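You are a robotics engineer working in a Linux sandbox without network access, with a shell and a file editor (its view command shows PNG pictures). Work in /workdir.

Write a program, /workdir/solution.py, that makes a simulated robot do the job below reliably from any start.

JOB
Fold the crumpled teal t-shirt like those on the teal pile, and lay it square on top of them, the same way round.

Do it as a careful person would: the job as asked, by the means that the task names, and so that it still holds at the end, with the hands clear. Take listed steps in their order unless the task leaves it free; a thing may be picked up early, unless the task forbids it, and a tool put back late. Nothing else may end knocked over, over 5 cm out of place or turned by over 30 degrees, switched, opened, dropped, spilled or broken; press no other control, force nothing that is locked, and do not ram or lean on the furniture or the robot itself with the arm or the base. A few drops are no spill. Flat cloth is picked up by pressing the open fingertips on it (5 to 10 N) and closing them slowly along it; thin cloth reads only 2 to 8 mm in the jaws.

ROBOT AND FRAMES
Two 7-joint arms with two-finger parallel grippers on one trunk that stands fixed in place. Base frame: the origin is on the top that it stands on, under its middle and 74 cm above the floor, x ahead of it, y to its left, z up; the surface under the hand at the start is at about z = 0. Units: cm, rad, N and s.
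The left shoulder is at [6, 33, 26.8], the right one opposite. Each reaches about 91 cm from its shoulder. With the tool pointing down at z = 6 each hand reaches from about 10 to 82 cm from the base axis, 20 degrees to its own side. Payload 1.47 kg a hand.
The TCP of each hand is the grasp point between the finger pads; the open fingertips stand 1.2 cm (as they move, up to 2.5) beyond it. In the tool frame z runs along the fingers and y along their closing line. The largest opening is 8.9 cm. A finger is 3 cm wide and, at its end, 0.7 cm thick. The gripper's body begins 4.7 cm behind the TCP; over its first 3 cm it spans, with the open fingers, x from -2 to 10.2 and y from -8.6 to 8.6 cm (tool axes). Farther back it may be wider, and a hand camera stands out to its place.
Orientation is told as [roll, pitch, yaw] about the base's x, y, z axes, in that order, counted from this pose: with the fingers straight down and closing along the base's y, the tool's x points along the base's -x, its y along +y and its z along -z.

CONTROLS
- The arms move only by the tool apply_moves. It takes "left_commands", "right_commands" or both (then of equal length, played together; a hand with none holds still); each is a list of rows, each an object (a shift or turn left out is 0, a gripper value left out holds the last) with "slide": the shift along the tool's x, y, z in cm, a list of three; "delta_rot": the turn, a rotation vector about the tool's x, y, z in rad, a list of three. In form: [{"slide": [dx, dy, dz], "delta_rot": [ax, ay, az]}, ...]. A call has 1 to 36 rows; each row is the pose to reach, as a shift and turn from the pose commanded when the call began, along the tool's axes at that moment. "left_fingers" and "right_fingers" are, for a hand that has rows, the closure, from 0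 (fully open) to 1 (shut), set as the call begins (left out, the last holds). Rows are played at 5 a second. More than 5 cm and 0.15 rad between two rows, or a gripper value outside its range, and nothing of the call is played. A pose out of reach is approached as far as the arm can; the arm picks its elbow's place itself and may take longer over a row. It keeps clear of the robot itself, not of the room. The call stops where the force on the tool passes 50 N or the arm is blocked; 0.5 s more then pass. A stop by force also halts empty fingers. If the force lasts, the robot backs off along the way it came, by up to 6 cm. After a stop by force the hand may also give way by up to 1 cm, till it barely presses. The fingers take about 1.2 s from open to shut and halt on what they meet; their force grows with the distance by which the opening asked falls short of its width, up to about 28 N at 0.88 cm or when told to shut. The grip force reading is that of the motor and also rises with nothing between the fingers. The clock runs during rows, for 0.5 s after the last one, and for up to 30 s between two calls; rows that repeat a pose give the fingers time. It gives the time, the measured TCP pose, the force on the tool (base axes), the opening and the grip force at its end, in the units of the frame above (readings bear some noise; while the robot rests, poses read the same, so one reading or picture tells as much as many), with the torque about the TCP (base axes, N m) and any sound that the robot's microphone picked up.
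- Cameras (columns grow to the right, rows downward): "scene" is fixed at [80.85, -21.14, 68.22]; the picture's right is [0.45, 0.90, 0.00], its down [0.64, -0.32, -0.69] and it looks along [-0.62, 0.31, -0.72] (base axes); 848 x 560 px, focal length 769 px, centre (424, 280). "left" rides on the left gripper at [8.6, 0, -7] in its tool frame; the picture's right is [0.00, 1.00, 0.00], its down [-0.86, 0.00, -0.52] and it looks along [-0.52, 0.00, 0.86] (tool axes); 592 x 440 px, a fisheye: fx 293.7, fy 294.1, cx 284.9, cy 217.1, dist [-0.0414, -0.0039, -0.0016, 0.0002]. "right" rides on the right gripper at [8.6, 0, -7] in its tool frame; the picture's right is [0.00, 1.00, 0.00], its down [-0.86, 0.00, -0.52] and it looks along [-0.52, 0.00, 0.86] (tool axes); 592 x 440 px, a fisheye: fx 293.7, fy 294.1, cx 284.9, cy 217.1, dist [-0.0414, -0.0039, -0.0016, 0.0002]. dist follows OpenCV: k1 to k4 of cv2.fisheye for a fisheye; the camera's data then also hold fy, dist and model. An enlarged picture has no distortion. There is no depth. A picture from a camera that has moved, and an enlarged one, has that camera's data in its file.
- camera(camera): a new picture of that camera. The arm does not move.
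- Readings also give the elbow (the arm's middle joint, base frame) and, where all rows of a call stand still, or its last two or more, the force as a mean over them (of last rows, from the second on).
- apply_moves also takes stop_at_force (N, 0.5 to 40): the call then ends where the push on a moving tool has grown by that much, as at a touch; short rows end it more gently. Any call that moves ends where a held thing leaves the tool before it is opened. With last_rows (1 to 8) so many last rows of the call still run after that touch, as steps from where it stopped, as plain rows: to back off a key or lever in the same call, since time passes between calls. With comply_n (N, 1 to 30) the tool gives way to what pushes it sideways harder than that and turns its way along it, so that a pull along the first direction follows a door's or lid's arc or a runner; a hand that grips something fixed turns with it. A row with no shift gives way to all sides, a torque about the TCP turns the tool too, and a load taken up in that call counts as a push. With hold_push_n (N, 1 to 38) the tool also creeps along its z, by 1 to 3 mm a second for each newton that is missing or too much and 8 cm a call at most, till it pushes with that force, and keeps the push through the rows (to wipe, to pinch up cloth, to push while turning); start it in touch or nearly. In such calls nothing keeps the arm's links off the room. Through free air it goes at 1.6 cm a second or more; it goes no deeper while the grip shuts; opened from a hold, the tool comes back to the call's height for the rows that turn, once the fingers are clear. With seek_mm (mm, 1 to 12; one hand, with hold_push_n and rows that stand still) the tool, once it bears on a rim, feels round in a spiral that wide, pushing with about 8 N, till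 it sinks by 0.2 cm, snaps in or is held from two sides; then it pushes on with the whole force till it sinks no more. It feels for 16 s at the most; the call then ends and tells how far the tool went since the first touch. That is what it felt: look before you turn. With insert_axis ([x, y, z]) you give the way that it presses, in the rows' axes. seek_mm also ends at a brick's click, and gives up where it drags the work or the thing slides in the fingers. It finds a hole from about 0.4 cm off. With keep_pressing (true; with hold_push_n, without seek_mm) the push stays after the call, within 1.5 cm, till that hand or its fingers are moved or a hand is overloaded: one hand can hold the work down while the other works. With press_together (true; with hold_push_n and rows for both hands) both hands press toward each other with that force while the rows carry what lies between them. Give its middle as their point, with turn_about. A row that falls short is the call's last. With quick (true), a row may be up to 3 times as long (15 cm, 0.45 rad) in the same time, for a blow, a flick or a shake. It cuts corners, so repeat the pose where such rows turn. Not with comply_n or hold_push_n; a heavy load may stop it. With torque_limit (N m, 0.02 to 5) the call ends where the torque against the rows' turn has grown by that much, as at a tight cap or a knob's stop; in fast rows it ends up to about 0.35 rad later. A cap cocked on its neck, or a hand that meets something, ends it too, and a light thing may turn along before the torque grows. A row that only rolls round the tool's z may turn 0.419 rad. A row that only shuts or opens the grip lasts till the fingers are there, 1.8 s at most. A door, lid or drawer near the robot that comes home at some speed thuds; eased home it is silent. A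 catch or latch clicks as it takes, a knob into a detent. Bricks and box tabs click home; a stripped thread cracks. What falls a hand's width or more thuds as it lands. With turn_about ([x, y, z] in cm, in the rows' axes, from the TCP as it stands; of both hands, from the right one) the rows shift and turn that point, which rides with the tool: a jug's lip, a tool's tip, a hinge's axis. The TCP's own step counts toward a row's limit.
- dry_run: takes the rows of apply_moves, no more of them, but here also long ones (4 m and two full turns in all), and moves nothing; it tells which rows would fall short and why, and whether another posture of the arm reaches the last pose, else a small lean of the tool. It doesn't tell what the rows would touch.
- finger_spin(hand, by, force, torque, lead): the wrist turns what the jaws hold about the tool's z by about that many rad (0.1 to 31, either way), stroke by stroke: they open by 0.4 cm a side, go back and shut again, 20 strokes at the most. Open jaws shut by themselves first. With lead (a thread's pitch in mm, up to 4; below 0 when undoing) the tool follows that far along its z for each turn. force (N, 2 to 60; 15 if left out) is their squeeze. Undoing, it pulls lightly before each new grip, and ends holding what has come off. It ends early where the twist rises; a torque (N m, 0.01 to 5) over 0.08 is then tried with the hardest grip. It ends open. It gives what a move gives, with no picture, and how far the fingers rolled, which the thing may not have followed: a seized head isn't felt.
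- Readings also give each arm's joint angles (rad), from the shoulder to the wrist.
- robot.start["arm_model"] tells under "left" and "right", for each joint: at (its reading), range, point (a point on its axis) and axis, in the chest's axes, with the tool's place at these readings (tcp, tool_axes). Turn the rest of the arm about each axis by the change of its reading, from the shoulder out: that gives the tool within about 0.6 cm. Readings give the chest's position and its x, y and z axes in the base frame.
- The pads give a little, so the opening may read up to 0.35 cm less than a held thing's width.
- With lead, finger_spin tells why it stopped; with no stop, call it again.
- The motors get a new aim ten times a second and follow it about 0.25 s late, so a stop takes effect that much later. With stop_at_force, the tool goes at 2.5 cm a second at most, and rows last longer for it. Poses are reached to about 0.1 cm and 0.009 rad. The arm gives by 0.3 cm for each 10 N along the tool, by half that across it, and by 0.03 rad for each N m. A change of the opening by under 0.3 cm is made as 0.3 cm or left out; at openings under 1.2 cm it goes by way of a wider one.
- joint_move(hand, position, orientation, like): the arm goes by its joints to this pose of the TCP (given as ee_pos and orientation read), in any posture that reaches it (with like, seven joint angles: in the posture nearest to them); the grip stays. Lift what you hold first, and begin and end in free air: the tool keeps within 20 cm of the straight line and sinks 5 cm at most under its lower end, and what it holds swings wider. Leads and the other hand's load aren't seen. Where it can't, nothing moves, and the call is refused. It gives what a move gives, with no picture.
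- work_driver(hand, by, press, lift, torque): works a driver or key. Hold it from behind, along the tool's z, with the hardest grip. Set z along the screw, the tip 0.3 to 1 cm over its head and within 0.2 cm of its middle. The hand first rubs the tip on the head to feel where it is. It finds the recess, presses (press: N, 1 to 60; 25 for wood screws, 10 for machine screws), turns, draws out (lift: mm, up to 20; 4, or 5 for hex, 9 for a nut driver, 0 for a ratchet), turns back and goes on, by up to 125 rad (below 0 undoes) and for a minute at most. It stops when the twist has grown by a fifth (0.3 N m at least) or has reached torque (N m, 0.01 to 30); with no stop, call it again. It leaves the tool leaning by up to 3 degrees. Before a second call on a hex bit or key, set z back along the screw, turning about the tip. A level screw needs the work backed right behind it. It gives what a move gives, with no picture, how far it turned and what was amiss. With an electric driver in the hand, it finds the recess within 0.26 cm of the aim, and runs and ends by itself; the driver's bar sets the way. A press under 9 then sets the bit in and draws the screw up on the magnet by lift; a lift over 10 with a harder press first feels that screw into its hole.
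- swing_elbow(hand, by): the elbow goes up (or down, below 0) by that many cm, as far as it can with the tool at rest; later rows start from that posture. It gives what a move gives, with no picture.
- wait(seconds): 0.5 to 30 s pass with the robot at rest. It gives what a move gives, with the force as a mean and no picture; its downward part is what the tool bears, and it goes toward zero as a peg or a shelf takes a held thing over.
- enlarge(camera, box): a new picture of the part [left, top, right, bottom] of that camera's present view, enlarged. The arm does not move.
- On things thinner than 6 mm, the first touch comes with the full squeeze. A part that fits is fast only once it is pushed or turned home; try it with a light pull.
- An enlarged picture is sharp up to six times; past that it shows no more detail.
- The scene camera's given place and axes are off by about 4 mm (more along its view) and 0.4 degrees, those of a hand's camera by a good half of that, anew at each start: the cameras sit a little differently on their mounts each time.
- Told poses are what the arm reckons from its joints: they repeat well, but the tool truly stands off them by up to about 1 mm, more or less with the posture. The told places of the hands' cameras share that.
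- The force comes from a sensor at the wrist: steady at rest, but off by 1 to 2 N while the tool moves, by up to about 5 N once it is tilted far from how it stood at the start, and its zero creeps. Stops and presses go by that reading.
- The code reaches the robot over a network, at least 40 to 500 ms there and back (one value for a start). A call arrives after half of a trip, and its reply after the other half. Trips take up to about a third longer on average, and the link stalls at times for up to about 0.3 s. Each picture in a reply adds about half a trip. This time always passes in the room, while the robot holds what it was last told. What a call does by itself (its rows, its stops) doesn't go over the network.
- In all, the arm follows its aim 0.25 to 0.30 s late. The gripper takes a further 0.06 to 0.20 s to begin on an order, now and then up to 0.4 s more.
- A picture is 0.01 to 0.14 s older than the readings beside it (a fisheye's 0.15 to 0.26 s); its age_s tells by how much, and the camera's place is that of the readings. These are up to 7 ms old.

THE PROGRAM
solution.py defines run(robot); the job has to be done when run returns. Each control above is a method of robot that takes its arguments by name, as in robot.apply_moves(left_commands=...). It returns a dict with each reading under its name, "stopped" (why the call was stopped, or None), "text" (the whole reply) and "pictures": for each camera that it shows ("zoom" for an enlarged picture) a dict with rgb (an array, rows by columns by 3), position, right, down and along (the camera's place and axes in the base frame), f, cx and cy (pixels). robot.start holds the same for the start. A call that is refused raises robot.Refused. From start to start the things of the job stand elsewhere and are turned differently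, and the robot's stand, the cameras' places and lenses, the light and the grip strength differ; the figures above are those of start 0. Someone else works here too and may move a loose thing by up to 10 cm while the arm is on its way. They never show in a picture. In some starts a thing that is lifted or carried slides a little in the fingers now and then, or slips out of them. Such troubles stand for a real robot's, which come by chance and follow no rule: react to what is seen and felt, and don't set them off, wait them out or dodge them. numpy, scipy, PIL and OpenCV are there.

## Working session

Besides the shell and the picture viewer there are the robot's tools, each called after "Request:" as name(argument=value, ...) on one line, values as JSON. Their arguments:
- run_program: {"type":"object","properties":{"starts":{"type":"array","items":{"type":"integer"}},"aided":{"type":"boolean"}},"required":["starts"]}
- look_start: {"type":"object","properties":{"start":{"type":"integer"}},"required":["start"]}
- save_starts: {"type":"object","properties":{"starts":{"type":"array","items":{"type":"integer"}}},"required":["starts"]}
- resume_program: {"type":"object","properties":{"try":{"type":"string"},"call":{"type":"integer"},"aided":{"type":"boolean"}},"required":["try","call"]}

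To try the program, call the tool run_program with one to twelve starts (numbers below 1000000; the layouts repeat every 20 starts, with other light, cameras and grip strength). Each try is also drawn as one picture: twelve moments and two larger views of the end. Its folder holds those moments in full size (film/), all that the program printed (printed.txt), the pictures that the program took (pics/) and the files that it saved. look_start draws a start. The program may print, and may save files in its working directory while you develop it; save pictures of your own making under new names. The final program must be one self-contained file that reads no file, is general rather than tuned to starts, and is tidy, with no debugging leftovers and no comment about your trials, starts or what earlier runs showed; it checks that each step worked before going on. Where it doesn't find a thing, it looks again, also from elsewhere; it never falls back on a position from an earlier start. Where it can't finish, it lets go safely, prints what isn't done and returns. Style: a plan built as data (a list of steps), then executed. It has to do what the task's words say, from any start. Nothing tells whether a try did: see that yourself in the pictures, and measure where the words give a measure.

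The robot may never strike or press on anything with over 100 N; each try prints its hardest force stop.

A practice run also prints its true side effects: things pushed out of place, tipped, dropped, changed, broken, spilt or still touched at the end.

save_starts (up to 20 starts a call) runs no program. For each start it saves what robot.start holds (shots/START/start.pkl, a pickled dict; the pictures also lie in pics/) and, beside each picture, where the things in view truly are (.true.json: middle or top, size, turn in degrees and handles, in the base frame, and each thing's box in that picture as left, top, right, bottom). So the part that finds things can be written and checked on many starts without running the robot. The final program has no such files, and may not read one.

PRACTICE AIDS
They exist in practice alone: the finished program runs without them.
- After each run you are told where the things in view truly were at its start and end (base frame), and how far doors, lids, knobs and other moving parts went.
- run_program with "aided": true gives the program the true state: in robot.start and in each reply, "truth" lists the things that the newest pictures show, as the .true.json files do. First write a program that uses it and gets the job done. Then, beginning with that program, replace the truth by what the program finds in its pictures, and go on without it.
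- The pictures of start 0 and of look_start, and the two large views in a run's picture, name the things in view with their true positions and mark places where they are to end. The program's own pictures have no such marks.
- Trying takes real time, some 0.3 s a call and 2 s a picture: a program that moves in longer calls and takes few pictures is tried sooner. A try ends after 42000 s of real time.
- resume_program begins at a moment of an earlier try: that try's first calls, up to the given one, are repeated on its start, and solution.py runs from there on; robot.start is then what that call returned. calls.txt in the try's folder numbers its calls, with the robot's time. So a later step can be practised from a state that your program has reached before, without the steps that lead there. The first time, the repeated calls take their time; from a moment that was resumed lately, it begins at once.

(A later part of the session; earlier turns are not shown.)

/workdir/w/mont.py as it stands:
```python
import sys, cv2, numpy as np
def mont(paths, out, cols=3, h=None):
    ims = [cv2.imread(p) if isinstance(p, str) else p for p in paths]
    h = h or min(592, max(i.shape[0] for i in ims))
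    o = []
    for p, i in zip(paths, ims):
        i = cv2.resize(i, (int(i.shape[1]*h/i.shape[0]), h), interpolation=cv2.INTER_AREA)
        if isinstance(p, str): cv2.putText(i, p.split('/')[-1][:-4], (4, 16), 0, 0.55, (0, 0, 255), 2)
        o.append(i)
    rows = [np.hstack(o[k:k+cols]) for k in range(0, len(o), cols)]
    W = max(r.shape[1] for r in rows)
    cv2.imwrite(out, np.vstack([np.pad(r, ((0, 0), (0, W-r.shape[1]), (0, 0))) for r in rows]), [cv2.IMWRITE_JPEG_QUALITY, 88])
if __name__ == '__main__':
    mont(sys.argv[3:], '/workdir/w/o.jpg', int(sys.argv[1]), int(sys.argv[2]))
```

```bash
cd /workdir && sed -n 420,470p src/f_job.py; cat src/d_see.py src/e_read.py src/dev0.py; cat w/ed.py
```

```text
            try:
                for part in self.parts:
                    print("==", part.__name__)
                    job.arms.run(part(job) or [])
                return
            except Flaw as flaw:
                say(f"{self.name}: {flaw}")
            except Trouble as trouble:
                if job.attempt == self.attempts - 1:
                    raise
                say(f"{self.name}: {trouble}")
                job.arms.put_back()
                if self.look_again:
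                    self.look_again(job)


PLAN = [
    Stage("find the pile and the shirt", [survey]),
    Stage("hang the shirt up by one side", [take_cuff, take_hem, hang, check_hang]),
    Stage("lay it out and fold that side in", [lay_out, find_collar, fold_far_side, see_spread], attempts=1),
    Stage("open the collar", [open_collar, check_open], see_spread, attempts=2),
    Stage("hang it smooth", [take_far_side, lay_again, check_laid], see_spread),
    Stage("fold the near side in", [fold_near_side, check_strip], check_face_down),
    Stage("turn the sleeve in", [fold_sleeve, check_sleeve], check_strip),
    Stage("bring the hem within reach", [bring_hem_nearer, check_strip], check_strip),
    Stage("fold the hem up", [fold_up_hem], check_strip),
    Stage("lay the shirt on the pile", [lift_packet, lay_down_packet, see_packet], attempts=1),
    Stage("draw it square", [draw_shoulders, see_packet], see_packet),
]


def run(robot):
    job = Job(robot)
    if robot.start["t"] > 1: resume(job)
    for done, stage in enumerate(PLAN):
        try:
            stage.do(job)
            truth(robot)
        except (Trouble, robot.Refused) as trouble:
            say(f"Gave up: {trouble}. Not done: " + "; ".join(stage.name for stage in PLAN[done:]) + ".")
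            job.arms.withdraw()
            return
    print("end", job.packet)
# ------------------------------------------------------------------ pictures
CELL = 0.2                                     # cm per cell of a top view


def project(pic, points):
    """Pixel places of base-frame points; those out of view land far outside."""
    d = np.asarray(points, float) - pic["position"]
    x, y, z = d @ pic["right"], d @ pic["down"], d @ pic["along"]
    if pic.get("model") == "fisheye":
        r = np.hypot(x, y) + 1e-9
        angle = np.arctan2(r, z)
        scale, hidden = angle * np.polyval([*pic["dist"][::-1], 1], angle ** 2) / r, angle > 0.95
    else:
        scale, hidden = 1 / np.maximum(z, 1), z < 1
    u = pic["cx"] + pic["f"] * x * scale
    v = pic["cy"] + pic.get("fy", pic["f"]) * y * scale
    return np.where(hidden, -1e4, u).astype("f4"), np.where(hidden, -1e4, v).astype("f4")


def free_of_hand(pic, shut=False):
    """The part of a hand camera's picture that its own gripper leaves free."""
    v, u = np.indices(pic["rgb"].shape[:2])
    across, down = abs(u - pic["cx"]) / pic["f"], (v - pic["cy"]) / pic["f"]
    finger = (across < 0.2) & (down > 0.05) if shut else (across > 0.28) & (down > 0.1 + np.maximum(across - 0.55, 0) * 1.7)
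    return ~finger & (down < 0.52)


def cells(low, high, size):
    return np.dstack(np.meshgrid(np.arange(low[0], high[0], size), np.arange(low[1], high[1], size), indexing="ij"))


def at_height(xy, z):
    return np.concatenate([xy, np.full_like(xy[..., :1], z)], -1)


def colours(rgb):
    """Where a picture is teal, where it has the print's yellow, and its brightness."""
    r, g, b = np.moveaxis(np.log(cv2.GaussianBlur(rgb.astype("f4"), (0, 0), 0.7) + 6), 2, 0)
    return (g - r > 0.38) & (b - r > 0.22), np.minimum(r, g) - b > 0.7, g


class TopView:
    """Pictures laid on a level plane, each place taken from the camera most nearly above it."""
    LOW, HIGH = np.array([-20.0, -85.0]), np.array([115.0, 90.0])

    def __init__(self, pics, z, shut=False):
        self.xy = cells(self.LOW, self.HIGH, CELL)
        slant = np.full(self.xy.shape[:2], np.inf)
        self.rgb = np.zeros(slant.shape + (3,), "u1")
        for pic in pics:
            u, v = project(pic, at_height(self.xy, z))
            off = np.linalg.norm(self.xy - pic["position"][:2], axis=2) / (pic["position"][2] - z)
            better = (cv2.remap(free_of_hand(pic, shut).astype("u1"), u, v, cv2.INTER_NEAREST) > 0) & (off < slant)
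            slant[better] = off[better]
            self.rgb[better] = cv2.remap(pic["rgb"], u, v, cv2.INTER_CUBIC, borderMode=cv2.BORDER_REPLICATE)[better]
        self.seen = np.isfinite(slant)
        self.teal, self.yellow, _ = colours(self.rgb)

    def blobs(self, pile=None):
        """The teal things in view, largest first, leaving out the pile if it is given."""
        teal = self.teal & ~pile.covers(self.xy, 2.5) if pile else self.teal
        near_teal = cv2.morphologyEx(teal.astype("u1"), cv2.MORPH_CLOSE, disc(4)) > 0
        cloth = teal | (near_teal & cv2.dilate(self.yellow.astype("u1"), disc(0.8)).astype(bool))
        cloth = cv2.morphologyEx(cloth.astype("u1"), cv2.MORPH_OPEN, disc(0.2))
        cloth = cv2.morphologyEx(cloth, cv2.MORPH_CLOSE, disc(0.6))
        contours, _ = cv2.findContours(cloth, cv2.RETR_EXTERNAL, cv2.CHAIN_APPROX_NONE)
        found = [Blob(self, contour) for contour in contours if cv2.contourArea(contour) * CELL ** 2 > 120]
        return sorted(found, key=lambda blob: -blob.area)

    def label(self, near, forward):
        """The frame of the oblong print near a place, with u across it."""
        yellow = self.yellow & (np.linalg.norm(self.xy - near, axis=2) < 15)
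        points = self.xy[cv2.morphologyEx(yellow.astype("u1"), cv2.MORPH_CLOSE, disc(1)) > 0]
        if len(points) * CELL ** 2 < 20:
            raise Trouble("the print does not show")
        across = np.linalg.eigh(np.cov(points.T))[1][:, 0]
        return Frame(points.mean(0), across * np.sign(across @ forward))


def disc(radius):
    return cv2.getStructuringElement(cv2.MORPH_ELLIPSE, (2 * round(radius / CELL) + 1,) * 2)


class Blob:
    """One teal thing in a top view."""

    def __init__(self, view, contour):
        self.contour = contour
        self.mask = cv2.drawContours(np.zeros(view.seen.shape, "u1"), [contour], 0, 1, cv2.FILLED)
        self.outline = view.LOW + contour[:, 0, ::-1] * CELL
        self.points = view.xy[self.mask > 0]
        self.core = view.xy[cv2.erode(self.mask, disc(1.8)) > 0]
        self.print = view.xy[(self.mask > 0) & view.yellow]
        self.middle = self.points.mean(0)
        self.area = len(self.points) * CELL ** 2
        self.print_area = len(self.print) * CELL ** 2
        self.whole = view.seen[cv2.dilate(self.mask, disc(0.6)) > 0].all()
        self.box = cv2.boxPoints(cv2.minAreaRect(self.outline.astype("f4"))).astype(float)
        self.fill = self.area / np.prod(np.linalg.norm(self.box[1:3] - self.box[:2], axis=1))

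    def still_in(self, pic):
        """Whether a new picture shows no bare table where this lay."""
        teal, yellow, bright = colours(pic["rgb"])
        if not teal.any():
            return False
        bare = ~teal & ~yellow & (bright > np.median(bright[teal]))
        bare = cv2.erode(bare.astype("u1"), np.ones((5, 5))) & free_of_hand(pic)
        u, v = project(pic, at_height(self.core, 0.5))
        close = np.linalg.norm(self.core - pic["position"][:2], axis=1) < 22
        return CELL ** 2 * (close & (map_coordinates(bare, [v, u], order=0) > 0)).sum() < 15

    def notches(self):
        """The outline's bays, deepest first, as (depth, shore from rim to rim)."""
        hull = np.sort(cv2.convexHull(self.contour, returnPoints=False)[:, 0])
        bays = []
        for i, j in zip(hull, np.roll(hull, -1)):
            shore = np.roll(self.outline, -i, 0)[:(j - i) % len(self.outline) + 1]
            if np.linalg.norm(shore[-1] - shore[0]) > 1:
                depth = abs((shore - shore[0]) @ left_of(unit(shore[-1] - shore[0])))
                bays.append((depth.max(), shore))
        return sorted(bays, key=lambda bay: -bay[0])


def relief(pics, middle, half, blur):
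    """Heights around a place from the parallax between pictures: (places, heights)."""
    size, levels = 0.125, np.arange(-1, 13, 0.2)
    xy = cells(middle - half, middle + half, size)

    def smooth(image, cm):
        return cv2.GaussianBlur(image, (0, 0), cm / size)

    greys = [cv2.GaussianBlur(np.log(pic["rgb"].astype("f4").sum(2) + 20), (0, 0), 1) for pic in pics]
    match = []
    for z in levels:
        laid = [cv2.remap(grey, *project(pic, at_height(xy, z)), cv2.INTER_LINEAR) for pic, grey in zip(pics, greys)]
        laid = [image - smooth(image, 0.5) for image in laid]
        laid = [image / np.sqrt(smooth(image ** 2, 0.5) + 1e-5) for image in laid]
        match.append(smooth(sum(a * b for i, a in enumerate(laid) for b in laid[:i]), blur))
    return xy, cv2.medianBlur(levels[np.argmax(match, 0)].astype("f4"), 5)


# ------------------------------------------------------------------ shapes
@dataclass
class Pile:
    frame: Frame                               # at its middle; u runs from the collar to the fold
    length: float
    width: float
    top: float
    label: Frame = None                        # the print on top
    collar: float = None                       # its height

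    @classmethod
    def of(cls, blob, top):
        short, long = sorted(np.diff(blob.box[:3], axis=0), key=np.linalg.norm)
        middle = blob.box.mean(0)
        u = unit(long) * np.copysign(1, (blob.middle - middle) @ long)      # the collar's end is the emptier one
        return cls(Frame(middle, u), np.linalg.norm(long), np.linalg.norm(short), top)

    def rolled(self, floor):
        return self.collar > floor + 4

    def covers(self, xy, margin):
        return (abs(self.frame.local(xy)) < np.array([self.length, self.width]) / 2 + margin).all(-1)


class Heap:
    """The crumpled shirt: its axis from the collar's end, the hem corner, and roughly the cuff."""

    def __init__(self, blob):
        depth, shore = blob.notches()[0]
        if depth < 2.5 or not blob.print_area:
            raise Trouble("no hem corner shows on the heap")
        axis = np.linalg.eigh(np.cov(blob.points.T))[1][:, 1]
        self.axis = axis * np.sign((blob.middle - blob.print.mean(0)) @ axis)
        if shore[0] @ self.axis > shore[-1] @ self.axis:
            shore = shore[::-1]
        across = left_of(self.axis)
        self.inward = across * np.sign((blob.middle - shore[-1]) @ across)
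        tongue = shore[np.linalg.norm(shore - shore[-1], axis=1) < 6]
        tip = tongue[np.argmax(tongue @ (-self.axis - 0.7 * self.inward))]
        self.hem = tip + 0.7 * self.axis
        self.cuff = self.hem - 0.9 * self.axis + 10.6 * self.inward


def sleeve_crest(pics, near):
    """The steep edge of the sleeve that lies on the heap: (place, uphill direction, height)."""
    xy, heights = relief(pics, near, 6, 0.35)
    size = xy[1, 0, 0] - xy[0, 0, 0]
    slope = np.dstack(np.gradient(cv2.GaussianBlur(heights, (0, 0), 0.5 / size)))
    uphill = unit(slope[np.linalg.norm(xy - near, axis=2) < 2.5].mean(0))
    steps = np.arange(-3, 4, 0.1)
    band = near + steps[:, None, None] * uphill + np.linspace(-1.5, 1.5, 7)[:, None] * left_of(uphill)
    profile = np.median(map_coordinates(heights, np.moveaxis((band - xy[0, 0]) / size, 2, 0), order=1), 1)
    rise = profile[10:] - profile[:-10]
    foot = np.argmax(rise[:-10])
    if rise[foot] < 1:
        raise Trouble("no sleeve shows on the heap")
    return near + steps[foot + 5] * uphill, uphill, profile[foot:foot + 20].max()


class Flat:
    """The edges of the spread or folded shirt, in a frame that runs along its far side."""

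    def __init__(self, blob, bench):
        self.blob = blob
        self.set_frame(bench)
        along = np.arange(self.end + 4, self.top - 7)
        if len(along) < 8:
            raise Trouble("the shirt is bunched up")
        slope, offset = np.polyfit(along, [self.sides(b)[1] for b in along], 1)
        self.set_frame(Frame(bench.place(offset + slope * self.top, self.top), unit(bench.u - slope * bench.v)))
        self.length = self.top - self.end

    def set_frame(self, frame):
        self.frame, self.points = frame, frame.local(self.blob.points)
        self.end, self.top = np.percentile(self.points[:, 1], 1), self.points[:, 1].max()

    def extent(self, axis, at):
        line = self.points[abs(self.points[:, 1 - axis] - at) < 0.5, axis]
        if not len(line):
            raise Trouble("the shirt is out of shape")
        return line.min(), line.max()

    def sides(self, b):
        return self.extent(0, b)

    def ends(self, a):
        return self.extent(1, a)

    def sticking_out(self, side):
        """A place to pinch what sticks out beyond the near side in the collar's half, or None."""
        out = self.points[(self.points[:, 0] < side - 1.2) & (self.points[:, 1] > self.top - 33)]
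        if len(out) * CELL ** 2 < 3:
            return None
        tip = out[:, 0].min()
        return np.array([tip + 0.8, np.median(out[out[:, 0] < tip + 2.5, 1])])

    def collar(self):
        return neck_of(self.blob, self.frame)


def neck_of(blob, frame):
    """Where across a frame the dip of the neck lies, or None."""
    top = frame.local(blob.outline)[:, 1].max()
    for depth, shore in blob.notches():
        rims = frame.local(shore[[0, -1]])
        if 1 < depth < 3.2 and rims[:, 1].min() > top - 2.8 and 13.8 < np.ptp(rims[:, 0]) < 17.5:
            return rims[:, 0].mean()
    return None


# ---- development harness
import os, re, time, builtins, json
START = int((re.findall(r"start(\d+)", os.getcwd()) or [0])[0])
_log = open("log.txt", "a")
def print(*a, **k):
    builtins.print(*a, file=_log); _log.flush()
class Spy:
    def __init__(s, r): s.r = r; s.start = r.start; s.Refused = r.Refused; s.t0 = time.time(); s.n = 0; s.truth = {}; s.note(r.start)
    def note(s, l):
        for t in l.get("truth") or []: s.truth.setdefault(t["name"], {}); s.truth[t["name"]][t["centre"][2] > 2.5 if "folded" in t["name"] else 0] = t
    def __getattr__(s, name):
        def call(**k):
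            l = getattr(s.r, name)(**k); s.n += 1; s.note(l)
            if name in ("apply_moves", "joint_move", "wait", "swing_elbow"):
                extra = [x for x in l["text"].split("\n") if not x.startswith(("t:", "left_", "right_", "chest", "left joints", "right joints"))]
                f = lambda v, n=1: ",".join(f"{x:.{n}f}" for x in v)
                print(f"#{s.n} t={l['t']:.0f} {name[:5]}", " | ".join(
                    f"{f(l[h+'_ee_pos'])} o{f(l[h+'_orientation'],2)} F{f(l[h+'_ft_force'])} w{l[h+'_gripper_width']} g{l[h+'_grip_force']:.0f} j{f(l[h+'_joint angles'])} e{f(l[h+'_elbow'],0)}" for h in HANDS), *[e[:260] for e in extra])
            return l
        return call
def truth(robot, tag=""):
    t = robot.truth.get("teal t-shirt", {}).get(0); p = robot.truth.get("folded teal t-shirt", {}).get(True)
    if t: print("   TRUTH", tag, t["own_corners"], "neck", t["neck"], "open", t["lies_open"], "top", t["top_z"], "pile", p and (p["centre"], p["yaw"]), "box", t["corners"], t["centre"])
def save_pics(name, pics):
    import pickle; pickle.dump(pics, open(name + ".pkl", "wb"))
import re
class Ed:
    def __init__(s,p): s.p='/workdir/src/'+p; s.s=open(s.p).read()
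    def sub(s,a,b):
        assert s.s.count(a)==1,(s.s.count(a),a); s.s=s.s.replace(a,b); s.save()
    def func(s,name,new):
        m=re.search(r'^(def|class) %s\b.*?\n\n\n'%name,s.s,re.S|re.M); s.s=s.s[:m.start()]+(new.strip('\n')+'\n\n\n' if new else '')+s.s[m.end():]; s.save()
    def save(s): open(s.p,'w').write(s.s)
```

```bash
cd /workdir && cat w/fin.py w/pl.py w/tr.py w/lk.py; ls runs | tail -30; nproc; cat runs/057*/log.txt | tail -40 | cut -c1-260
```

```text
"""fin.py runs...: final pile, ortho-rectified by its own relief, pile box (true centre) and +-2.5 box; prints edges"""
exec(open('/workdir/w/base.py').read())
from vis import load
import re
ims=[]
for r in sys.argv[1:]:
    log=open(f'{r}/log.txt').read()
    if '\nend ' not in log: print(r,'no end'); continue
    ps=pickle.load(open(sorted(glob.glob(f'{r}/pile*.pkl'))[int(os.environ.get('K',-1))],'rb')) if glob.glob(f'{r}/pile*.pkl') else [load(f) for f in sorted(glob.glob(f'{r}/pics/*_left.png'))[-2:]]
    t=re.findall(r'TRUTH.* neck (\[.*?\]) open \S+ top (\S+) pile \((\[.*?\]), (\S+)\)',log)
    if t: neck,top,c,yaw=map(eval,t[-1]); c=np.array(c[:2]); a=np.radians(yaw-90)
    else:
        m=re.findall(r'\npile .*?origin=array\((\[.*?\])\), u=array\((\[.*?\])\)','\n'+log)[0]; c,u=np.array(eval(m[0])),eval(m[1]); a=heading(u); neck=None; top=0
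    F=Frame(c,np.array([np.cos(a),np.sin(a)]))
    g=cells((-23,-19),(23,19),0.125); xy=c+g[...,:1]*F.u+g[...,1:]*F.v
    hxy,h=relief(ps,c,24,0.8)
    H=map_coordinates(h,np.moveaxis((xy-hxy[0,0])/0.125,2,0),order=0,mode='nearest')
    Z=np.interp(g[...,0],[-17,-10,0,17],[4.6,5.5,5.8,6.0])
    w=np.clip((g[...,0]+3)/6,0,1)[...,None]
    L=[cv2.remap(p['rgb'],*project(p,np.dstack([xy,Z])),cv2.INTER_CUBIC) for p in ps]
    im=np.where(g[...,:1]<0,L[0],L[-1]); teal,yel,_=colours(im)
    m=cv2.morphologyEx((teal|yel).astype('u1'),cv2.MORPH_CLOSE,np.ones((7,7)))>0; m=cv2.morphologyEx(m.astype('u1'),cv2.MORPH_OPEN,np.ones((3,3)))>0
    p=g[m]; lo,hi=p.min(0),p.max(0); core=cv2.erode(m.astype('u1'),np.ones((49,49)))>0
    print(r[5:],'u %.1f..%.1f (%.1f) v %.1f..%.1f (%.1f) fill %.2f'%(lo[0],hi[0],hi[0]-lo[0],lo[1],hi[1],hi[1]-lo[1],m.sum()*0.125**2/np.prod(hi-lo)),'h',np.percentile(H[core],[10,50,90]).round(1),'top',top,'neck',neck and F.local(np.array(neck[:2])).round(1))
    im=np.ascontiguousarray(np.clip(im*(np.array([65,145,130])/np.median(im[teal],0)),0,255).astype('u1')[...,::-1])
    for e,col in ((0,(255,255,255)),(2.5,(0,0,255))):
        cv2.rectangle(im,(int((19-14-e)*8),int((23-17.2-e)*8)),(int((19+14+e)*8),int((23+17.8+e)*8)),col,1)
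    cv2.putText(im,r[5:],(4,14),0,0.5,(0,0,255),1); ims.append(im)
mont(ims,'/workdir/w/o.jpg',6,300)
"""pl.py run...: all pile looks after the lay-down, zoomed"""
import cv2,sys,glob,pickle,re
sys.path.insert(0,'/workdir/w')
from mont import mont
ims=[]
for r in sys.argv[1:]:
    log=open(r+'/log.txt').read()
    if '== lay_down' not in log: continue
    n=int(re.findall(r'#(\d+)',log[log.index('== lay_down'):])[0])
    for f in sorted(glob.glob(r+'/pile*.pkl')):
        if int(f[-7:-4])>n:
            im=cv2.convertScaleAbs(pickle.load(open(f,'rb'))[0]['rgb'][10:260,110:410,::-1],alpha=1.3); cv2.putText(im,r[-3:]+' '+f[-7:-4],(4,14),0,0.5,(0,0,255),1); ims.append(im)
mont(ims,'/workdir/w/o.jpg',6,250 if len(ims)<7 else 215)
"""tr.py TAG runs: truth of the shirt relative to the pile"""
import re,sys,numpy as np
A=[]
for r in sys.argv[2:]:
    log=open(f'{r}/log.txt').read()
    t=re.findall(r'TRUTH %s ?(\[\[.*?\]\]) neck (\[.*?\]) open \S+ top (\S+) pile \((\[.*?\]), (\S+)\) box (\[\[.*?\]\]) (\[.*\])'%sys.argv[1],log)
    if not t or '\nend' not in log: continue
    own,neck,top,c,yaw,box,cen=map(eval,t[-1]); a=np.radians(yaw-90); R=np.array([[np.cos(a),-np.sin(a)],[np.sin(a),np.cos(a)]])
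    L=lambda p:(np.array(p)[...,:2]-c[:2])@R
    b=L(box); far=b[b[:,0]>0]; far=far[np.argsort(far[:,1])]; near=b[b[:,0]<0]; near=near[np.argsort(near[:,1])]; n=L(neck)
    seg=log[log.index('== fold_up_hem'):log.index('== lay_down')]; ws=[x for x in re.findall(r' w([\d.]+) g\d+.*?\| .*? w([\d.]+) g',seg) if float(x[0])<2 and float(x[1])<2]
    k=[i for i,x in enumerate(ws) if float(x[0])>0.55][0]
    print(r[-3:],'neck',n.round(1),'shoulders R,L',*near.round(1),'fold R,L',*far.round(1),'L %.1f'%(far[:,0].mean()-n[0]+2.2),'top',top,'hem',*ws[k-1],'end',*ws[-1])
    A.append([*n,*near.ravel(),*far.ravel(),far[:,0].mean()-n[0]+2.2])
print('median',np.median(A,0).round(1)); print('sd',np.std(A,0).round(1))
"""lk.py K[,K] runs...: top view of the K-th saved look"""
exec(open('/workdir/w/base.py').read())
from vis import grid
ims=[]; lo,hi=(8,-58),(70,32)
for r in sys.argv[2:]:
    fs=sorted(glob.glob(f'{r}/look*.pkl'))
    for k in sys.argv[1].split(','):
        try: ps=pickle.load(open(fs[int(k)],'rb'))
        except IndexError: continue
        for p in ps:
            tl=colours(p['rgb'])[0]
            if tl.sum()>500: p['rgb']=np.clip(p['rgb']*(np.array([65,145,130])/np.median(p['rgb'][tl],0)),0,255).astype('u1')
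        c=Canvas(TopView(ps,0.6),lo,hi); c.im=grid(c.im,(lo[0],hi[0]),(lo[1],hi[1]),5); c.text(os.path.basename(r)+' '+k,30); ims.append(c.im)
mont(ims,'/workdir/w/o.jpg',(6 if len(ims)>12 else 4) if len(ims)>4 else 2,(215 if len(ims)>12 else 280) if len(ims)>4 else 450)
052_start199
053_start199
054_start200
054_start201
054_start202
054_start203
054_start204
054_start206
054_start207
054_start208
054_start209
054_start211
054_start212
054_start219
055_start219
056_start200
057_start200
058_start219
059_start220
059_start221
059_start222
059_start224
059_start227
059_start228
059_start230
059_start231
059_start232
059_start233
059_start235
059_start239
2
#1 t=186 apply 55.6,56.7,35.8 o-0.40,-0.00,1.57 F-0.1,-1.4,-0.8 w0.83 g26 j-1.5,1.4,2.2,1.7,-1.4,1.8,-1.3 e12,61,34 | 54.5,32.1,34.3 o-1.21,-0.47,1.93 F0.5,1.3,-1.7 w0.81 g22 j1.6,0.9,-1.0,1.4,-0.1,0.0,2.9 e9,-8,43
#2 t=187 apply 65.1,56.6,26.9 o-0.40,-0.00,1.57 F0.1,-1.5,-0.5 w0.83 g26 j-1.3,1.5,2.0,1.6,-1.6,1.6,-1.3 e17,60,31 | 64.0,32.1,25.5 o-1.21,-0.46,1.93 F0.3,1.4,-1.3 w0.81 g21 j1.3,1.2,-0.9,1.0,0.3,-0.0,2.7 e18,-6,34
   TRUTH peek [[62.6, 34.1, 24.8], [64.6, 52.9, 25.8], [65.6, 44.4, 13.5], [65.9, 48.7, 17.0]] neck [67.1, 45.7, 25.1] open 0.1 top 28.0 pile ([47.0, 45.0, 2.9], 91.0) box [[63.6, 30.5, 25.1], [72.4, 30.6, -0.8], [73.3, 59.0, -0.1], [64.6, 58.0, 27.1]] [67.9, 
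#4 t=191 apply 39.7,56.6,8.8 o-0.35,-0.00,1.58 F1.3,-0.5,0.2 w0.83 g27 j-2.3,1.7,1.7,2.6,-1.6,1.4,-1.4 e-10,58,23 | 39.6,33.3,8.8 o-0.38,0.02,1.75 F1.5,1.1,1.4 w0.81 g22 j1.5,1.1,-0.6,1.0,0.2,1.0,2.5 e12,-6,37
   TRUTH peek [[37.9, 34.6, 8.1], [39.1, 53.1, 7.4], [50.5, 44.6, 5.8], [47.4, 49.1, 5.2]] neck [42.3, 46.3, 7.1] open 0.24 top 10.0 pile ([47.0, 45.0, 2.9], 91.0) box [[39.1, 57.9, 9.1], [39.6, 31.1, 8.2], [66.8, 30.9, 5.7], [67.2, 59.4, 4.7]] [52.2, 45.5, 5.
#6 t=194 apply 39.7,56.6,8.8 o-0.35,0.01,1.58 F0.1,0.2,-0.2 w4.45 g0 j-2.3,1.7,1.7,2.5,-1.6,1.4,-1.4 e-10,58,23 | 39.5,33.3,8.7 o-0.38,0.02,1.75 F0.4,0.1,-0.3 w4.47 g0 j1.5,1.1,-0.6,1.0,0.2,1.0,2.5 e12,-5,36
#7 t=195 apply 38.3,56.6,20.6 o-0.35,0.00,1.58 F0.1,0.0,-0.3 w4.45 g0 j-2.3,1.6,2.0,2.5,-1.3,1.6,-1.3 e-10,58,28 | 38.1,33.2,20.4 o-0.38,0.02,1.75 F0.2,0.1,-0.3 w4.47 g0 j1.5,1.0,-0.6,0.9,0.1,1.2,2.5 e12,-7,40
   TRUTH peek [[35.3, 36.4, 4.5], [38.2, 52.7, 4.7], [50.6, 44.6, 5.7], [47.5, 49.1, 5.2]] neck [34.6, 46.1, 4.1] open 0.27 top 7.8 pile ([47.0, 45.0, 2.9], 91.0) box [[35.2, 58.3, 6.2], [36.3, 30.8, 5.4], [66.9, 30.9, 5.5], [66.5, 60.1, 4.7]] [52.1, 45.4, 5.3
== see_packet
#9 t=198 apply 38.3,56.6,20.5 o-0.35,0.00,1.58 F0.2,0.0,-0.3 w4.45 g0 j-2.3,1.6,2.0,2.5,-1.3,1.6,-1.3 e-10,58,28 | 38.5,5.6,30.0 o0.00,0.00,1.77 F0.4,0.4,0.1 w4.47 g0 j1.5,0.1,-0.6,1.7,0.1,1.3,2.2 e10,-26,56
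#10 t=199 apply 38.3,56.6,26.1 o-0.35,0.00,1.58 F0.2,0.0,0.0 w4.45 g0 j-2.2,1.5,2.2,2.4,-1.2,1.6,-1.3 e-9,59,31 | 38.5,5.6,30.0 o0.00,0.00,1.77 F0.4,0.3,0.1 w4.47 g0 j1.5,0.1,-0.6,1.7,0.1,1.3,2.2 e10,-26,56
#11 t=204 joint 38.3,56.5,31.9 o0.00,-0.00,1.57 F-0.1,0.0,-0.3 w4.45 g0 j0.4,-0.4,-0.8,2.0,-0.3,1.4,-1.9 e-1,40,55 | 38.5,5.7,30.0 o0.00,0.00,1.77 F0.4,0.2,-0.1 w4.47 g0 j1.5,0.1,-0.6,1.7,0.1,1.3,2.2 e10,-26,55
#12 t=205 apply 42.4,54.7,38.1 o-0.00,0.35,1.56 F-0.3,0.2,0.0 w8.89 g0 j0.5,0.0,-1.2,1.6,0.3,1.8,-2.3 e11,36,56 | 38.6,5.7,30.0 o0.00,0.00,1.77 F0.5,0.1,-0.1 w4.47 g0 j1.5,0.1,-0.6,1.7,0.1,1.3,2.2 e10,-26,55
#14 t=207 joint 42.5,54.6,31.9 o0.00,0.00,1.57 F0.1,0.1,-0.2 w8.89 g0 j0.5,-0.3,-0.9,2.0,-0.2,1.4,-1.9 e3,39,56 | 38.5,5.7,30.0 o0.00,0.00,1.77 F0.5,0.1,-0.1 w4.47 g0 j1.5,0.1,-0.6,1.7,0.1,1.3,2.2 e10,-26,55
#15 t=208 apply 52.4,54.7,38.1 o-0.00,0.34,1.57 F-0.2,0.1,0.2 w8.89 g0 j0.1,0.5,-1.0,1.2,0.6,1.9,-2.3 e22,36,52 | 38.6,5.7,30.0 o0.00,0.00,1.77 F0.4,0.2,-0.1 w4.47 g0 j1.5,0.1,-0.6,1.7,0.1,1.3,2.2 e10,-26,55
label [3.02 0.67] 3.0
   TRUTH packet [[35.3, 36.4, 4.5], [38.2, 52.7, 4.7], [50.6, 44.6, 5.7], [47.5, 49.1, 5.2]] neck [34.6, 46.1, 4.1] open 0.27 top 7.8 pile ([47.0, 45.0, 2.9], 91.0) box [[35.2, 58.3, 6.2], [36.3, 30.8, 5.4], [66.9, 30.9, 5.5], [66.5, 60.1, 4.7]] [52.1, 45.4, 5
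   TRUTH  [[35.3, 36.4, 4.5], [38.2, 52.7, 4.7], [50.6, 44.6, 5.7], [47.5, 49.1, 5.2]] neck [34.6, 46.1, 4.1] open 0.27 top 7.8 pile ([47.0, 45.0, 2.9], 91.0) box [[35.2, 58.3, 6.2], [36.3, 30.8, 5.4], [66.9, 30.9, 5.5], [66.5, 60.1, 4.7]] [52.1, 45.4, 5.3]
== draw_shoulders
#17 t=211 apply 35.1,56.9,24.4 o-0.10,0.01,1.57 F-0.2,0.1,-0.1 w4.84 g0 j0.2,-0.6,-0.8,2.4,-0.4,1.1,-1.9 e-6,39,53 | 36.2,32.6,24.4 o-0.22,-0.14,1.78 F0.4,0.3,0.2 w4.81 g0 j1.4,0.8,-0.5,1.0,0.3,1.2,2.4 e12,-9,44
#18 t=213 apply 35.1,57.1,11.8 o-0.09,-0.00,1.57 F-0.1,0.0,-0.1 w4.84 g0 j0.3,-0.3,-1.1,2.6,-0.4,0.7,-2.0 e1,40,55 | 36.3,32.8,12.0 o-0.10,-0.08,1.77 F0.4,0.1,-0.2 w4.81 g0 j1.4,1.0,-0.4,0.9,0.4,1.1,2.4 e14,-7,39
#19 t=216 apply 35.2,57.0,6.8 o-0.10,0.01,1.57 F0.0,-0.6,2.0 w4.89 g0 j0.6,-0.1,-1.3,2.6,-0.1,0.5,-2.2 e7,39,56 | 36.6,32.8,6.9 o-0.10,-0.09,1.77 F0.0,-0.3,3.2 w4.81 g0 j1.4,1.1,-0.4,1.0,0.4,1.0,2.4 e14,-6,37
#20 t=218 apply 37.5,57.3,7.0 o-0.10,0.00,1.57 F-5.4,-2.0,12.9 w0.39 g28 j0.7,0.1,-1.3,2.6,0.3,0.5,-2.5 e12,34,56 | 38.7,33.0,7.2 o-0.10,-0.08,1.77 F-2.4,0.4,6.4 w0.29 g28 j1.3,1.1,-0.4,0.9,0.4,1.1,2.4 e16,-6,35
   TRUTH peek [[35.4, 36.2, 4.8], [38.4, 52.9, 4.6], [50.6, 44.6, 5.7], [47.5, 49.0, 5.2]] neck [35.5, 46.0, 5.2] open 0.26 top 8.3 pile ([47.0, 44.9, 2.9], 91.0) box [[33.5, 54.1, 5.0], [37.2, 31.3, 4.0], [66.9, 30.9, 5.5], [66.5, 60.1, 4.7]] [52.2, 45.4, 5.3
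#22 t=222 apply 32.9,56.9,10.0 o-0.30,-0.01,1.57 F0.2,0.0,-0.1 w0.36 g28 j1.6,0.3,-2.3,2.7,0.9,0.6,-3.1 e10,27,56 | 33.0,32.6,9.7 o-0.29,0.07,1.76 F0.6,0.6,-0.1 w0.23 g28 j1.6,1.0,-0.6,1.1,0.2,1.1,2.5 e9,-6,38
   TRUTH peek [[35.5, 36.0, 4.5], [38.4, 52.7, 4.7], [48.8, 44.7, 6.3], [43.4, 47.3, 4.9]] neck [31.1, 45.6, 7.0] open 0.3 top 9.8 pile ([47.0, 44.9, 2.9], 91.0) box [[29.5, 53.7, 7.9], [34.2, 29.9, 7.1], [65.1, 30.6, 6.2], [65.3, 59.8, 5.4]] [50.1, 45.1, 5.6]
#24 t=225 apply 32.9,56.9,9.9 o-0.30,-0.01,1.57 F0.1,0.0,0.1 w5.51 g0 j1.6,0.3,-2.3,2.7,0.9,0.6,-3.1 e10,27,56 | 33.1,32.6,9.7 o-0.29,0.07,1.76 F0.4,0.2,-0.4 w5.43 g0 j1.6,1.0,-0.6,1.1,0.2,1.1,2.5 e9,-6,39
#25 t=227 apply 31.8,56.9,21.8 o-0.30,-0.01,1.57 F0.0,0.3,-0.2 w5.51 g0 j1.8,0.6,-2.7,2.6,0.6,1.0,-2.9 e5,20,54 | 31.8,32.7,21.4 o-0.29,0.07,1.76 F0.3,0.3,-0.4 w5.43 g0 j1.5,0.9,-0.6,0.8,0.2,1.4,2.5 e10,-7,41
   TRUTH peek [[35.5, 36.0, 4.4], [38.4, 52.8, 4.7], [48.9, 44.7, 6.2], [43.5, 47.4, 5.0]] neck [31.0, 45.7, 4.1] open 0.31 top 8.2 pile ([47.0, 44.9, 2.9], 91.0) box [[31.5, 57.5, 6.9], [33.0, 30.1, 5.1], [65.3, 30.6, 6.0], [65.4, 59.8, 5.2]] [50.2, 45.1, 5.4
== see_packet
#27 t=229 apply 31.8,56.9,21.8 o-0.30,-0.01,1.57 F0.1,0.3,-0.1 w5.51 g0 j1.8,0.6,-2.7,2.6,0.6,1.0,-2.9 e5,20,54 | 38.5,5.5,30.0 o0.00,0.00,1.77 F0.1,0.3,0.2 w5.43 g0 j1.6,0.1,-0.8,1.7,0.1,1.3,2.2 e10,-26,56
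#28 t=230 apply 31.7,56.9,26.0 o-0.30,-0.01,1.58 F0.2,0.3,0.2 w5.51 g0 j1.8,0.7,-2.7,2.5,0.6,1.1,-2.8 e6,19,53 | 38.5,5.6,30.0 o0.00,0.00,1.77 F0.4,0.3,-0.1 w5.43 g0 j1.6,0.1,-0.8,1.7,0.1,1.3,2.2 e10,-26,56
#29 t=234 joint 31.8,56.9,32.0 o0.00,0.00,1.57 F-0.1,0.1,-0.2 w5.51 g0 j0.3,-0.7,-0.8,2.2,-0.5,1.5,-1.9 e-8,41,52 | 38.5,5.6,30.0 o0.00,0.00,1.77 F0.4,0.4,-0.1 w5.43 g0 j1.6,0.1,-0.8,1.7,0.1,1.3,2.2 e9,-26,55
#30 t=236 apply 42.4,54.7,38.0 o0.00,0.35,1.57 F-0.3,0.5,-0.1 w8.89 g0 j1.0,-0.2,-1.5,1.6,0.1,1.7,-2.1 e8,40,56 | 38.5,5.6,30.0 o0.00,0.00,1.77 F0.2,0.4,0.0 w5.43 g0 j1.6,0.1,-0.8,1.7,0.1,1.3,2.2 e9,-26,55
#32 t=238 joint 42.5,54.8,32.0 o0.00,0.00,1.57 F0.2,0.2,-0.2 w8.89 g0 j0.4,-0.3,-0.8,2.0,-0.2,1.4,-1.9 e3,39,56 | 38.5,5.6,30.0 o0.00,0.00,1.77 F0.3,0.4,0.0 w5.43 g0 j1.6,0.1,-0.8,1.7,0.1,1.3,2.2 e9,-26,55
#33 t=239 apply 52.4,54.6,38.0 o0.01,0.35,1.57 F-0.2,0.2,0.2 w8.89 g0 j0.1,0.5,-1.0,1.2,0.6,1.9,-2.3 e22,36,52 | 38.5,5.6,30.0 o0.00,0.00,1.77 F0.3,0.3,0.1 w5.43 g0 j1.6,0.1,-0.8,1.7,0.1,1.3,2.2 e9,-26,55
label [-0.46  0.43] 0.8
   TRUTH packet [[35.5, 36.0, 4.4], [38.4, 52.8, 4.7], [48.9, 44.7, 6.2], [43.5, 47.4, 5.0]] neck [31.0, 45.7, 4.1] open 0.31 top 8.2 pile ([47.0, 44.9, 2.9], 91.0) box [[31.5, 57.5, 6.9], [33.0, 30.1, 5.1], [65.3, 30.6, 6.0], [65.4, 59.8, 5.2]] [50.2, 45.1, 5
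   TRUTH  [[35.5, 36.0, 4.4], [38.4, 52.8, 4.7], [48.9, 44.7, 6.2], [43.5, 47.4, 5.0]] neck [31.0, 45.7, 4.1] open 0.31 top 8.2 pile ([47.0, 44.9, 2.9], 91.0) box [[31.5, 57.5, 6.9], [33.0, 30.1, 5.1], [65.3, 30.6, 6.0], [65.4, 59.8, 5.2]] [50.2, 45.1, 5.4]
end Pile(frame=Frame(origin=array([48.48, 45.07]), u=array([1.  , 0.02])), length=36.013023662958794, width=28.414666925550797, top=7.6, label=Frame(origin=array([47.34, 45.43]), u=array([1.  , 0.01])))
```

```bash
cd /workdir && grep -n "==\|SAY\|flat\|near\|carry\|collar at" runs/059_start235/log.txt | cut -c1-330 | tail -50; echo; awk '/== bring_hem/{f=1} f' runs/059_start235/log.txt | head -12 | cut -c1-420; echo; awk '/== bring_hem/{f=1} f' runs/059_start220/log.txt | head -9 | cut -c1-300
```

```text
1:== survey
14:== take_cuff
24:== take_hem
32:== hang
37:== check_hang
40:== lay_out
44:== find_collar
45:collar at None
46:== fold_far_side
50:== see_spread
52:flat Frame(origin=array([55.41, 26.09]), u=array([1.  , 0.08])) len 64.2 med 65.1 collar None sides [[-37.1, -0.6], [-39.2, 0.2], [-38.5, -0.2], [-35.7, -0.2], [-35.3, 0.3], [-34.4, 0.2], [-35.1, -0.6]]
54:== open_collar
61:== check_open
63:SAY open the collar: the collar lies folded over
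64:== open_collar
67:== check_open
69:SAY open the collar: the collar lies folded over
71:== take_far_side
80:== lay_again
84:== check_laid
87:flat Frame(origin=array([56.79, 22.66]), u=array([1.  , 0.03])) len 66.1 med 66.8 collar -11.39472495115612 sides [[-34.8, 0.2], [-36.7, -0.1], [-35.8, -0.3], [-34.7, 0.4], [-34.6, 0.1], [-34.1, -0.0], [-32.9, -0.1]]
89:== fold_near_side
90:near {'left': (-32.39472495115612, -6.537081801003895), 'right': (-31.209910246835125, -62.427713496455354)} width 27.95710035147105
98:== check_strip
100:flat Frame(origin=array([56.31, 22.47]), u=array([1.  , 0.01])) len 66.3 med 66.9 collar -11.809883322570673 sides [[-28.4, 0.0], [-32.1, -0.1], [-31.1, -0.1], [-28.8, 0.4], [-29.1, 0.1], [-28.5, 0.1], [-27.0, -0.2]]
102:== fold_sleeve
110:== check_sleeve
112:flat Frame(origin=array([56.29, 22.46]), u=array([1.  , 0.02])) len 66.1 med 66.4 collar -11.59905853476335 sides [[-22.2, 0.0], [-22.3, -0.1], [-22.5, -0.1], [-23.4, 0.4], [-24.2, 0.2], [-26.1, 0.1], [-27.7, -0.3]]
114:== bring_hem_nearer
115:carry 16
118:SAY bring the hem within reach: a pose is out of reach
121:SAY Gave up: a pose is out of reach. Not done: bring the hem within reach; fold the hem up; lay the shirt on the pile; draw it square.

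== bring_hem_nearer
carry 16
#107 t=182 apply 33.0,-23.2,23.4 o-0.09,0.02,1.58 F0.9,0.2,-0.4 w4.39 g0 j0.9,0.5,0.3,1.4,-0.2,1.2,-0.3 e16,17,50 | 56.3,-25.5,22.7 o-0.09,0.01,-1.55 F0.4,0.2,0.0 w4.39 g0 j0.1,0.2,-0.0,1.8,0.0,1.3,-1.5 e17,-31,54 left hand out of reach, approached as far as the arm can: row 11 (row 11: the arm would meet the other arm; short by 3.1 cm and 0.017 rad)
#108 t=183 apply 33.0,-23.2,23.5 o-0.10,0.02,1.58 F0.5,0.1,0.1 w4.39 g0 j0.9,0.5,0.3,1.4,-0.2,1.2,-0.3 e16,17,50 | 56.3,-25.7,22.4 o-0.10,-0.00,-1.55 F0.1,0.0,0.1 w4.39 g0 j0.1,0.2,0.1,1.8,-0.0,1.3,-1.4 e17,-32,54 left hand out of reach, approached as far as the arm can: row 1 (row 1: the arm would meet the other arm; short by 3.0 cm and 0.017 rad)
SAY bring the hem within reach: a pose is out of reach
#109 t=184 apply 33.0,-23.2,23.5 o-0.10,0.02,1.58 F0.7,0.1,0.3 w5.0 g0 j0.9,0.5,0.3,1.4,-0.2,1.2,-0.3 e16,17,50 | 56.3,-25.7,22.4 o-0.10,-0.00,-1.55 F0.2,-0.1,0.0 w5.0 g0 j0.1,0.2,0.1,1.8,-0.0,1.3,-1.4 e17,-32,54
#110 t=185 apply 33.0,-23.2,24.1 o-0.10,0.02,1.58 F0.5,0.0,0.1 w5.0 g0 j0.9,0.5,0.3,1.4,-0.2,1.2,-0.3 e16,17,50 | 56.6,-25.7,27.0 o-0.10,-0.00,-1.55 F0.0,-0.2,-0.4 w5.0 g0 j0.1,0.2,0.1,1.7,-0.0,1.4,-1.4 e17,-32,54 left hand out of reach, approached as far as the arm can: row 1 (row 1: the arm would meet the other arm; short by 3.9 cm and 0.0 rad)
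SAY Gave up: a pose is out of reach. Not done: bring the hem within reach; fold the hem up; lay the shirt on the pile; draw it square.
#111 t=187 apply 33.0,-23.2,24.0 o-0.10,0.02,1.58 F0.4,0.3,0.1 w5.0 g0 j0.9,0.5,0.3,1.4,-0.2,1.2,-0.3 e16,17,50 | 56.6,-25.6,27.0 o-0.10,-0.00,-1.55 F-0.1,-0.1,-0.2 w5.0 g0 j0.1,0.2,0.1,1.7,-0.0,1.4,-1.4 e17,-32,55
#112 t=188 apply 32.7,-23.1,27.1 o-0.10,0.02,1.58 F0.5,0.7,0.2 w5.0 g0 j0.9,0.5,0.3,1.3,-0.2,1.3,-0.3 e15,18,50 | 57.0,-25.7,31.4 o-0.10,-0.00,-1.55 F0.2,0.0,-0.7 w5.0 g0 j0.1,0.2,0.1,1.5,-0.0,1.5,-1.4 e17,-32,54 left hand out of reach, approached as far as the arm can: row 1 (row 1: the arm would meet the other arm; short by 1.4 cm and 0.0 rad)
#113 t=189 apply 32.7,-23.2,28.0 o-0.10,0.02,1.58 F0.6,0.4,0.1 w5.0 g0 j0.9,0.5,0.3,1.3,-0.2,1.3,-0.3 e15,17,50 | 57.0,-25.6,33.3 o-0.10,-0.00,-1.55 F-0.2,0.2,-0.4 w5.0 g0 j0.1,0.2,0.1,1.4,-0.0,1.6,-1.4 e18,-32,54 left hand out of reach, approached as far as the arm can: row 1 (row 1: the arm would meet the other arm; short by 1.7 cm and 0.0 rad)
#114 t=190 apply 32.7,-23.1,28.3 o-0.10,0.02,1.58 F0.6,0.2,0.1 w5.0 g0 j0.9,0.5,0.3,1.3,-0.2,1.4,-0.3 e15,17,50 | 57.0,-25.6,35.2 o-0.10,-0.00,-1.55 F-0.4,0.0,-0.5 w5.0 g0 j0.1,0.2,0.1,1.4,-0.0,1.6,-1.4 e18,-32,54 left hand out of reach, approached as far as the arm can: row 1 (row 1: the arm would meet the other arm; short by 3.9 cm and 0.0 rad)

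== bring_hem_nearer
carry 13
#84 t=129 apply 30.9,-21.9,22.7 o-0.10,0.01,1.57 F-0.1,-0.2,-0.3 w4.4 g0 j0.9,0.4,0.4,1.5,-0.3,1.2,-0.2 e16,19,51 | 55.6,-22.9,22.5 o-0.10,0.00,-1.57 F0.3,0.1,0.4 w4.35 g0 j0.4,0.2,-0.3,1.8,0.1,1.3,-1.4 e17,-30,54 left hand out of reach, approached as far as the arm can: row 11 (row 11: the arm woul
#85 t=131 apply 30.3,-23.0,7.6 o-0.10,-0.00,1.57 F-0.2,0.1,-0.5 w4.4 g0 j0.9,0.6,0.3,1.6,-0.4,0.9,-0.1 e18,15,47 | 55.6,-23.1,7.7 o-0.10,0.00,-1.57 F0.1,0.0,0.1 w4.35 g0 j0.4,0.4,-0.2,2.0,0.1,0.9,-1.5 e21,-28,52
#88 t=134 apply 30.4,-23.0,2.7 o-0.10,0.01,1.57 F-0.1,0.0,0.6 w4.4 g0 j0.9,0.7,0.3,1.6,-0.4,0.8,-0.1 e19,14,45 | 55.7,-23.0,2.6 o-0.10,-0.01,-1.57 F-0.1,-0.3,0.8 w4.4 g0 j0.4,0.5,-0.2,2.0,0.2,0.8,-1.5 e24,-27,50
#89 t=136 apply 30.4,-23.0,2.8 o-0.11,0.00,1.57 F0.7,0.2,2.7 w0.43 g27 j0.9,0.7,0.3,1.6,-0.4,0.8,-0.1 e19,13,45 | 55.7,-22.9,3.0 o-0.09,0.00,-1.57 F-1.3,-0.1,5.6 w0.32 g28 j0.4,0.5,-0.2,2.0,0.2,0.8,-1.5 e23,-27,50
#90 t=138 apply 30.4,-10.0,4.8 o0.00,-0.01,1.57 F0.7,-0.2,0.9 w0.43 g28 j0.6,0.4,0.4,2.1,-0.3,0.7,-0.3 e17,22,52 | 55.3,-10.0,4.7 o0.00,0.00,-1.57 F-1.0,0.1,1.2 w0.24 g28 j0.6,0.5,-0.1,1.9,0.1,0.7,-1.2 e22,-24,50
#91 t=140 apply 30.4,-10.0,4.8 o0.00,-0.01,1.57 F-0.4,-0.5,-0.1 w3.04 g0 j0.6,0.4,0.4,2.1,-0.3,0.7,-0.3 e17,22,52 | 55.3,-10.1,4.6 o0.00,0.00,-1.57 F0.4,0.1,0.3 w3.04 g0 j0.6,0.5,-0.1,1.9,0.1,0.7,-1.2 e22,-24,50
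#92 t=141 apply 30.5,-10.0,16.8 o0.01,-0.01,1.57 F-0.2,0.0,-0.6 w3.04 g0 j0.6,0.2,0.5,2.0,-0.1,1.0,-0.4 e13,26,55 | 55.4,-10.1,16.6 o0.00,0.00,-1.57 F0.2,0.0,0.0 w3.04 g0 j0.6,0.3,-0.2,1.8,0.1,1.0,-1.2 e18,-26,53
```

```bash
cd /workdir && cat w/t8.py | head -80; cat w/base.py; ls w
```

```text
exec(open('/workdir/w/fake.py').read())
Peek.do=lambda s,a:None
truth=lambda *a:None
_s=Fake.state
def st(s):
    d=_s(s); s.k=getattr(s,'k',0)+0.05
    for h in HANDS: d[h+'_gripper_width']+=s.k
    return d
Fake.state=st
Pinch.thickest=99
_p=print
def print(*a):
    if not str(a[0]).startswith('pins'): _p(*a)
def sp(job):
    job.height=3.9; job.packet=Pile(0,0,0,0,Frame(job.pile.frame.place(5,0),BASE.u)); return []
for r in ('039_start140','039_start141','039_start144','039_start147','039_start148','035_start132'):
    job=at(r,'bring_hem_nearer',4,r[-3:] in sys.argv); job.bench.origin[1]=min(job.bench.origin[1],26)
    for f in (bring_hem_nearer,fold_up_hem,lift_packet,lay_down_packet,sp,draw_shoulders):
        job.arms.robot.reset(); job.arms.robot.k=0
        try: job.arms.run(f(job))
        except Trouble as e: print(e)
        if f is bring_hem_nearer:
            fl=job.flat; c=job.carry; fl.points[:,1]*=(67-c)/67; fl.end+=c
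        print(r[-3:],job.pile.frame.origin,f.__name__[:9],job.arms.robot.report())
for r in ('039_start140','039_start141'):
  for a in (0,1):
    job=at(r,'lay_out',1); job.attempt=a; job.span=55; job.arms.run(lay_out(job)); print(job.arms.robot.report())
import sys, glob, pickle, os
sys.path.insert(0, '/workdir/w')
for f in sorted(glob.glob('/workdir/src/[a-z]_*.py')): exec(compile(open(f).read(), f, 'exec'))
from mont import mont
def pk(run, name): return pickle.load(open(f'/workdir/runs/{run}/{name}.pkl', 'rb'))
class Canvas:
    def __init__(s, view, lo, hi, k=1):
        i0, j0 = ((np.array(lo) - view.LOW) / CELL).astype(int); i1, j1 = ((np.array(hi) - view.LOW) / CELL).astype(int)
        s.lo = view.LOW + np.array([i0, j0]) * CELL; s.k = k / CELL
        s.im = cv2.resize(np.ascontiguousarray(view.rgb[i0:i1, j0:j1, ::-1]), None, fx=k, fy=k)
    def px(s, p): return tuple(int(round(x)) for x in ((np.array(p)[:2] - s.lo) * s.k)[::-1])
    def dot(s, p, c=(0, 0, 255), m=0): cv2.drawMarker(s.im, s.px(p), c, m, 8, 1)
    def line(s, pts, c=(255, 255, 255), closed=True): cv2.polylines(s.im, [np.array([s.px(p) for p in pts], 'i4')], closed, c, 1)
    def text(s, t, y=14): cv2.putText(s.im, t, (3, y), 0, 0.45, (0, 0, 255), 1)
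base.py
crop.py
cs.py
e.py
e_main.py
ed.py
fake.py
fin.py
fs
hg.py
hp.py
hq.py
kin.py
lg.py
lib0.py
lk.py
ly.py
m_left.jpg
m_right.jpg
m_scene.jpg
mont.py
nk.py
o.jpg
o1.jpg
o2.jpg
ov.py
pk.py
pk2.py
pl.py
pr.py
pv.py
rel.py
see.py
st.py
t1.py
t2.py
t3.py
t4.py
t5.py
t6.py
t7.py
t8.py
tail.sh
tr.py
tv.py
v.py
vis.py
ws.py
x.py
z3.py
zz.py
```

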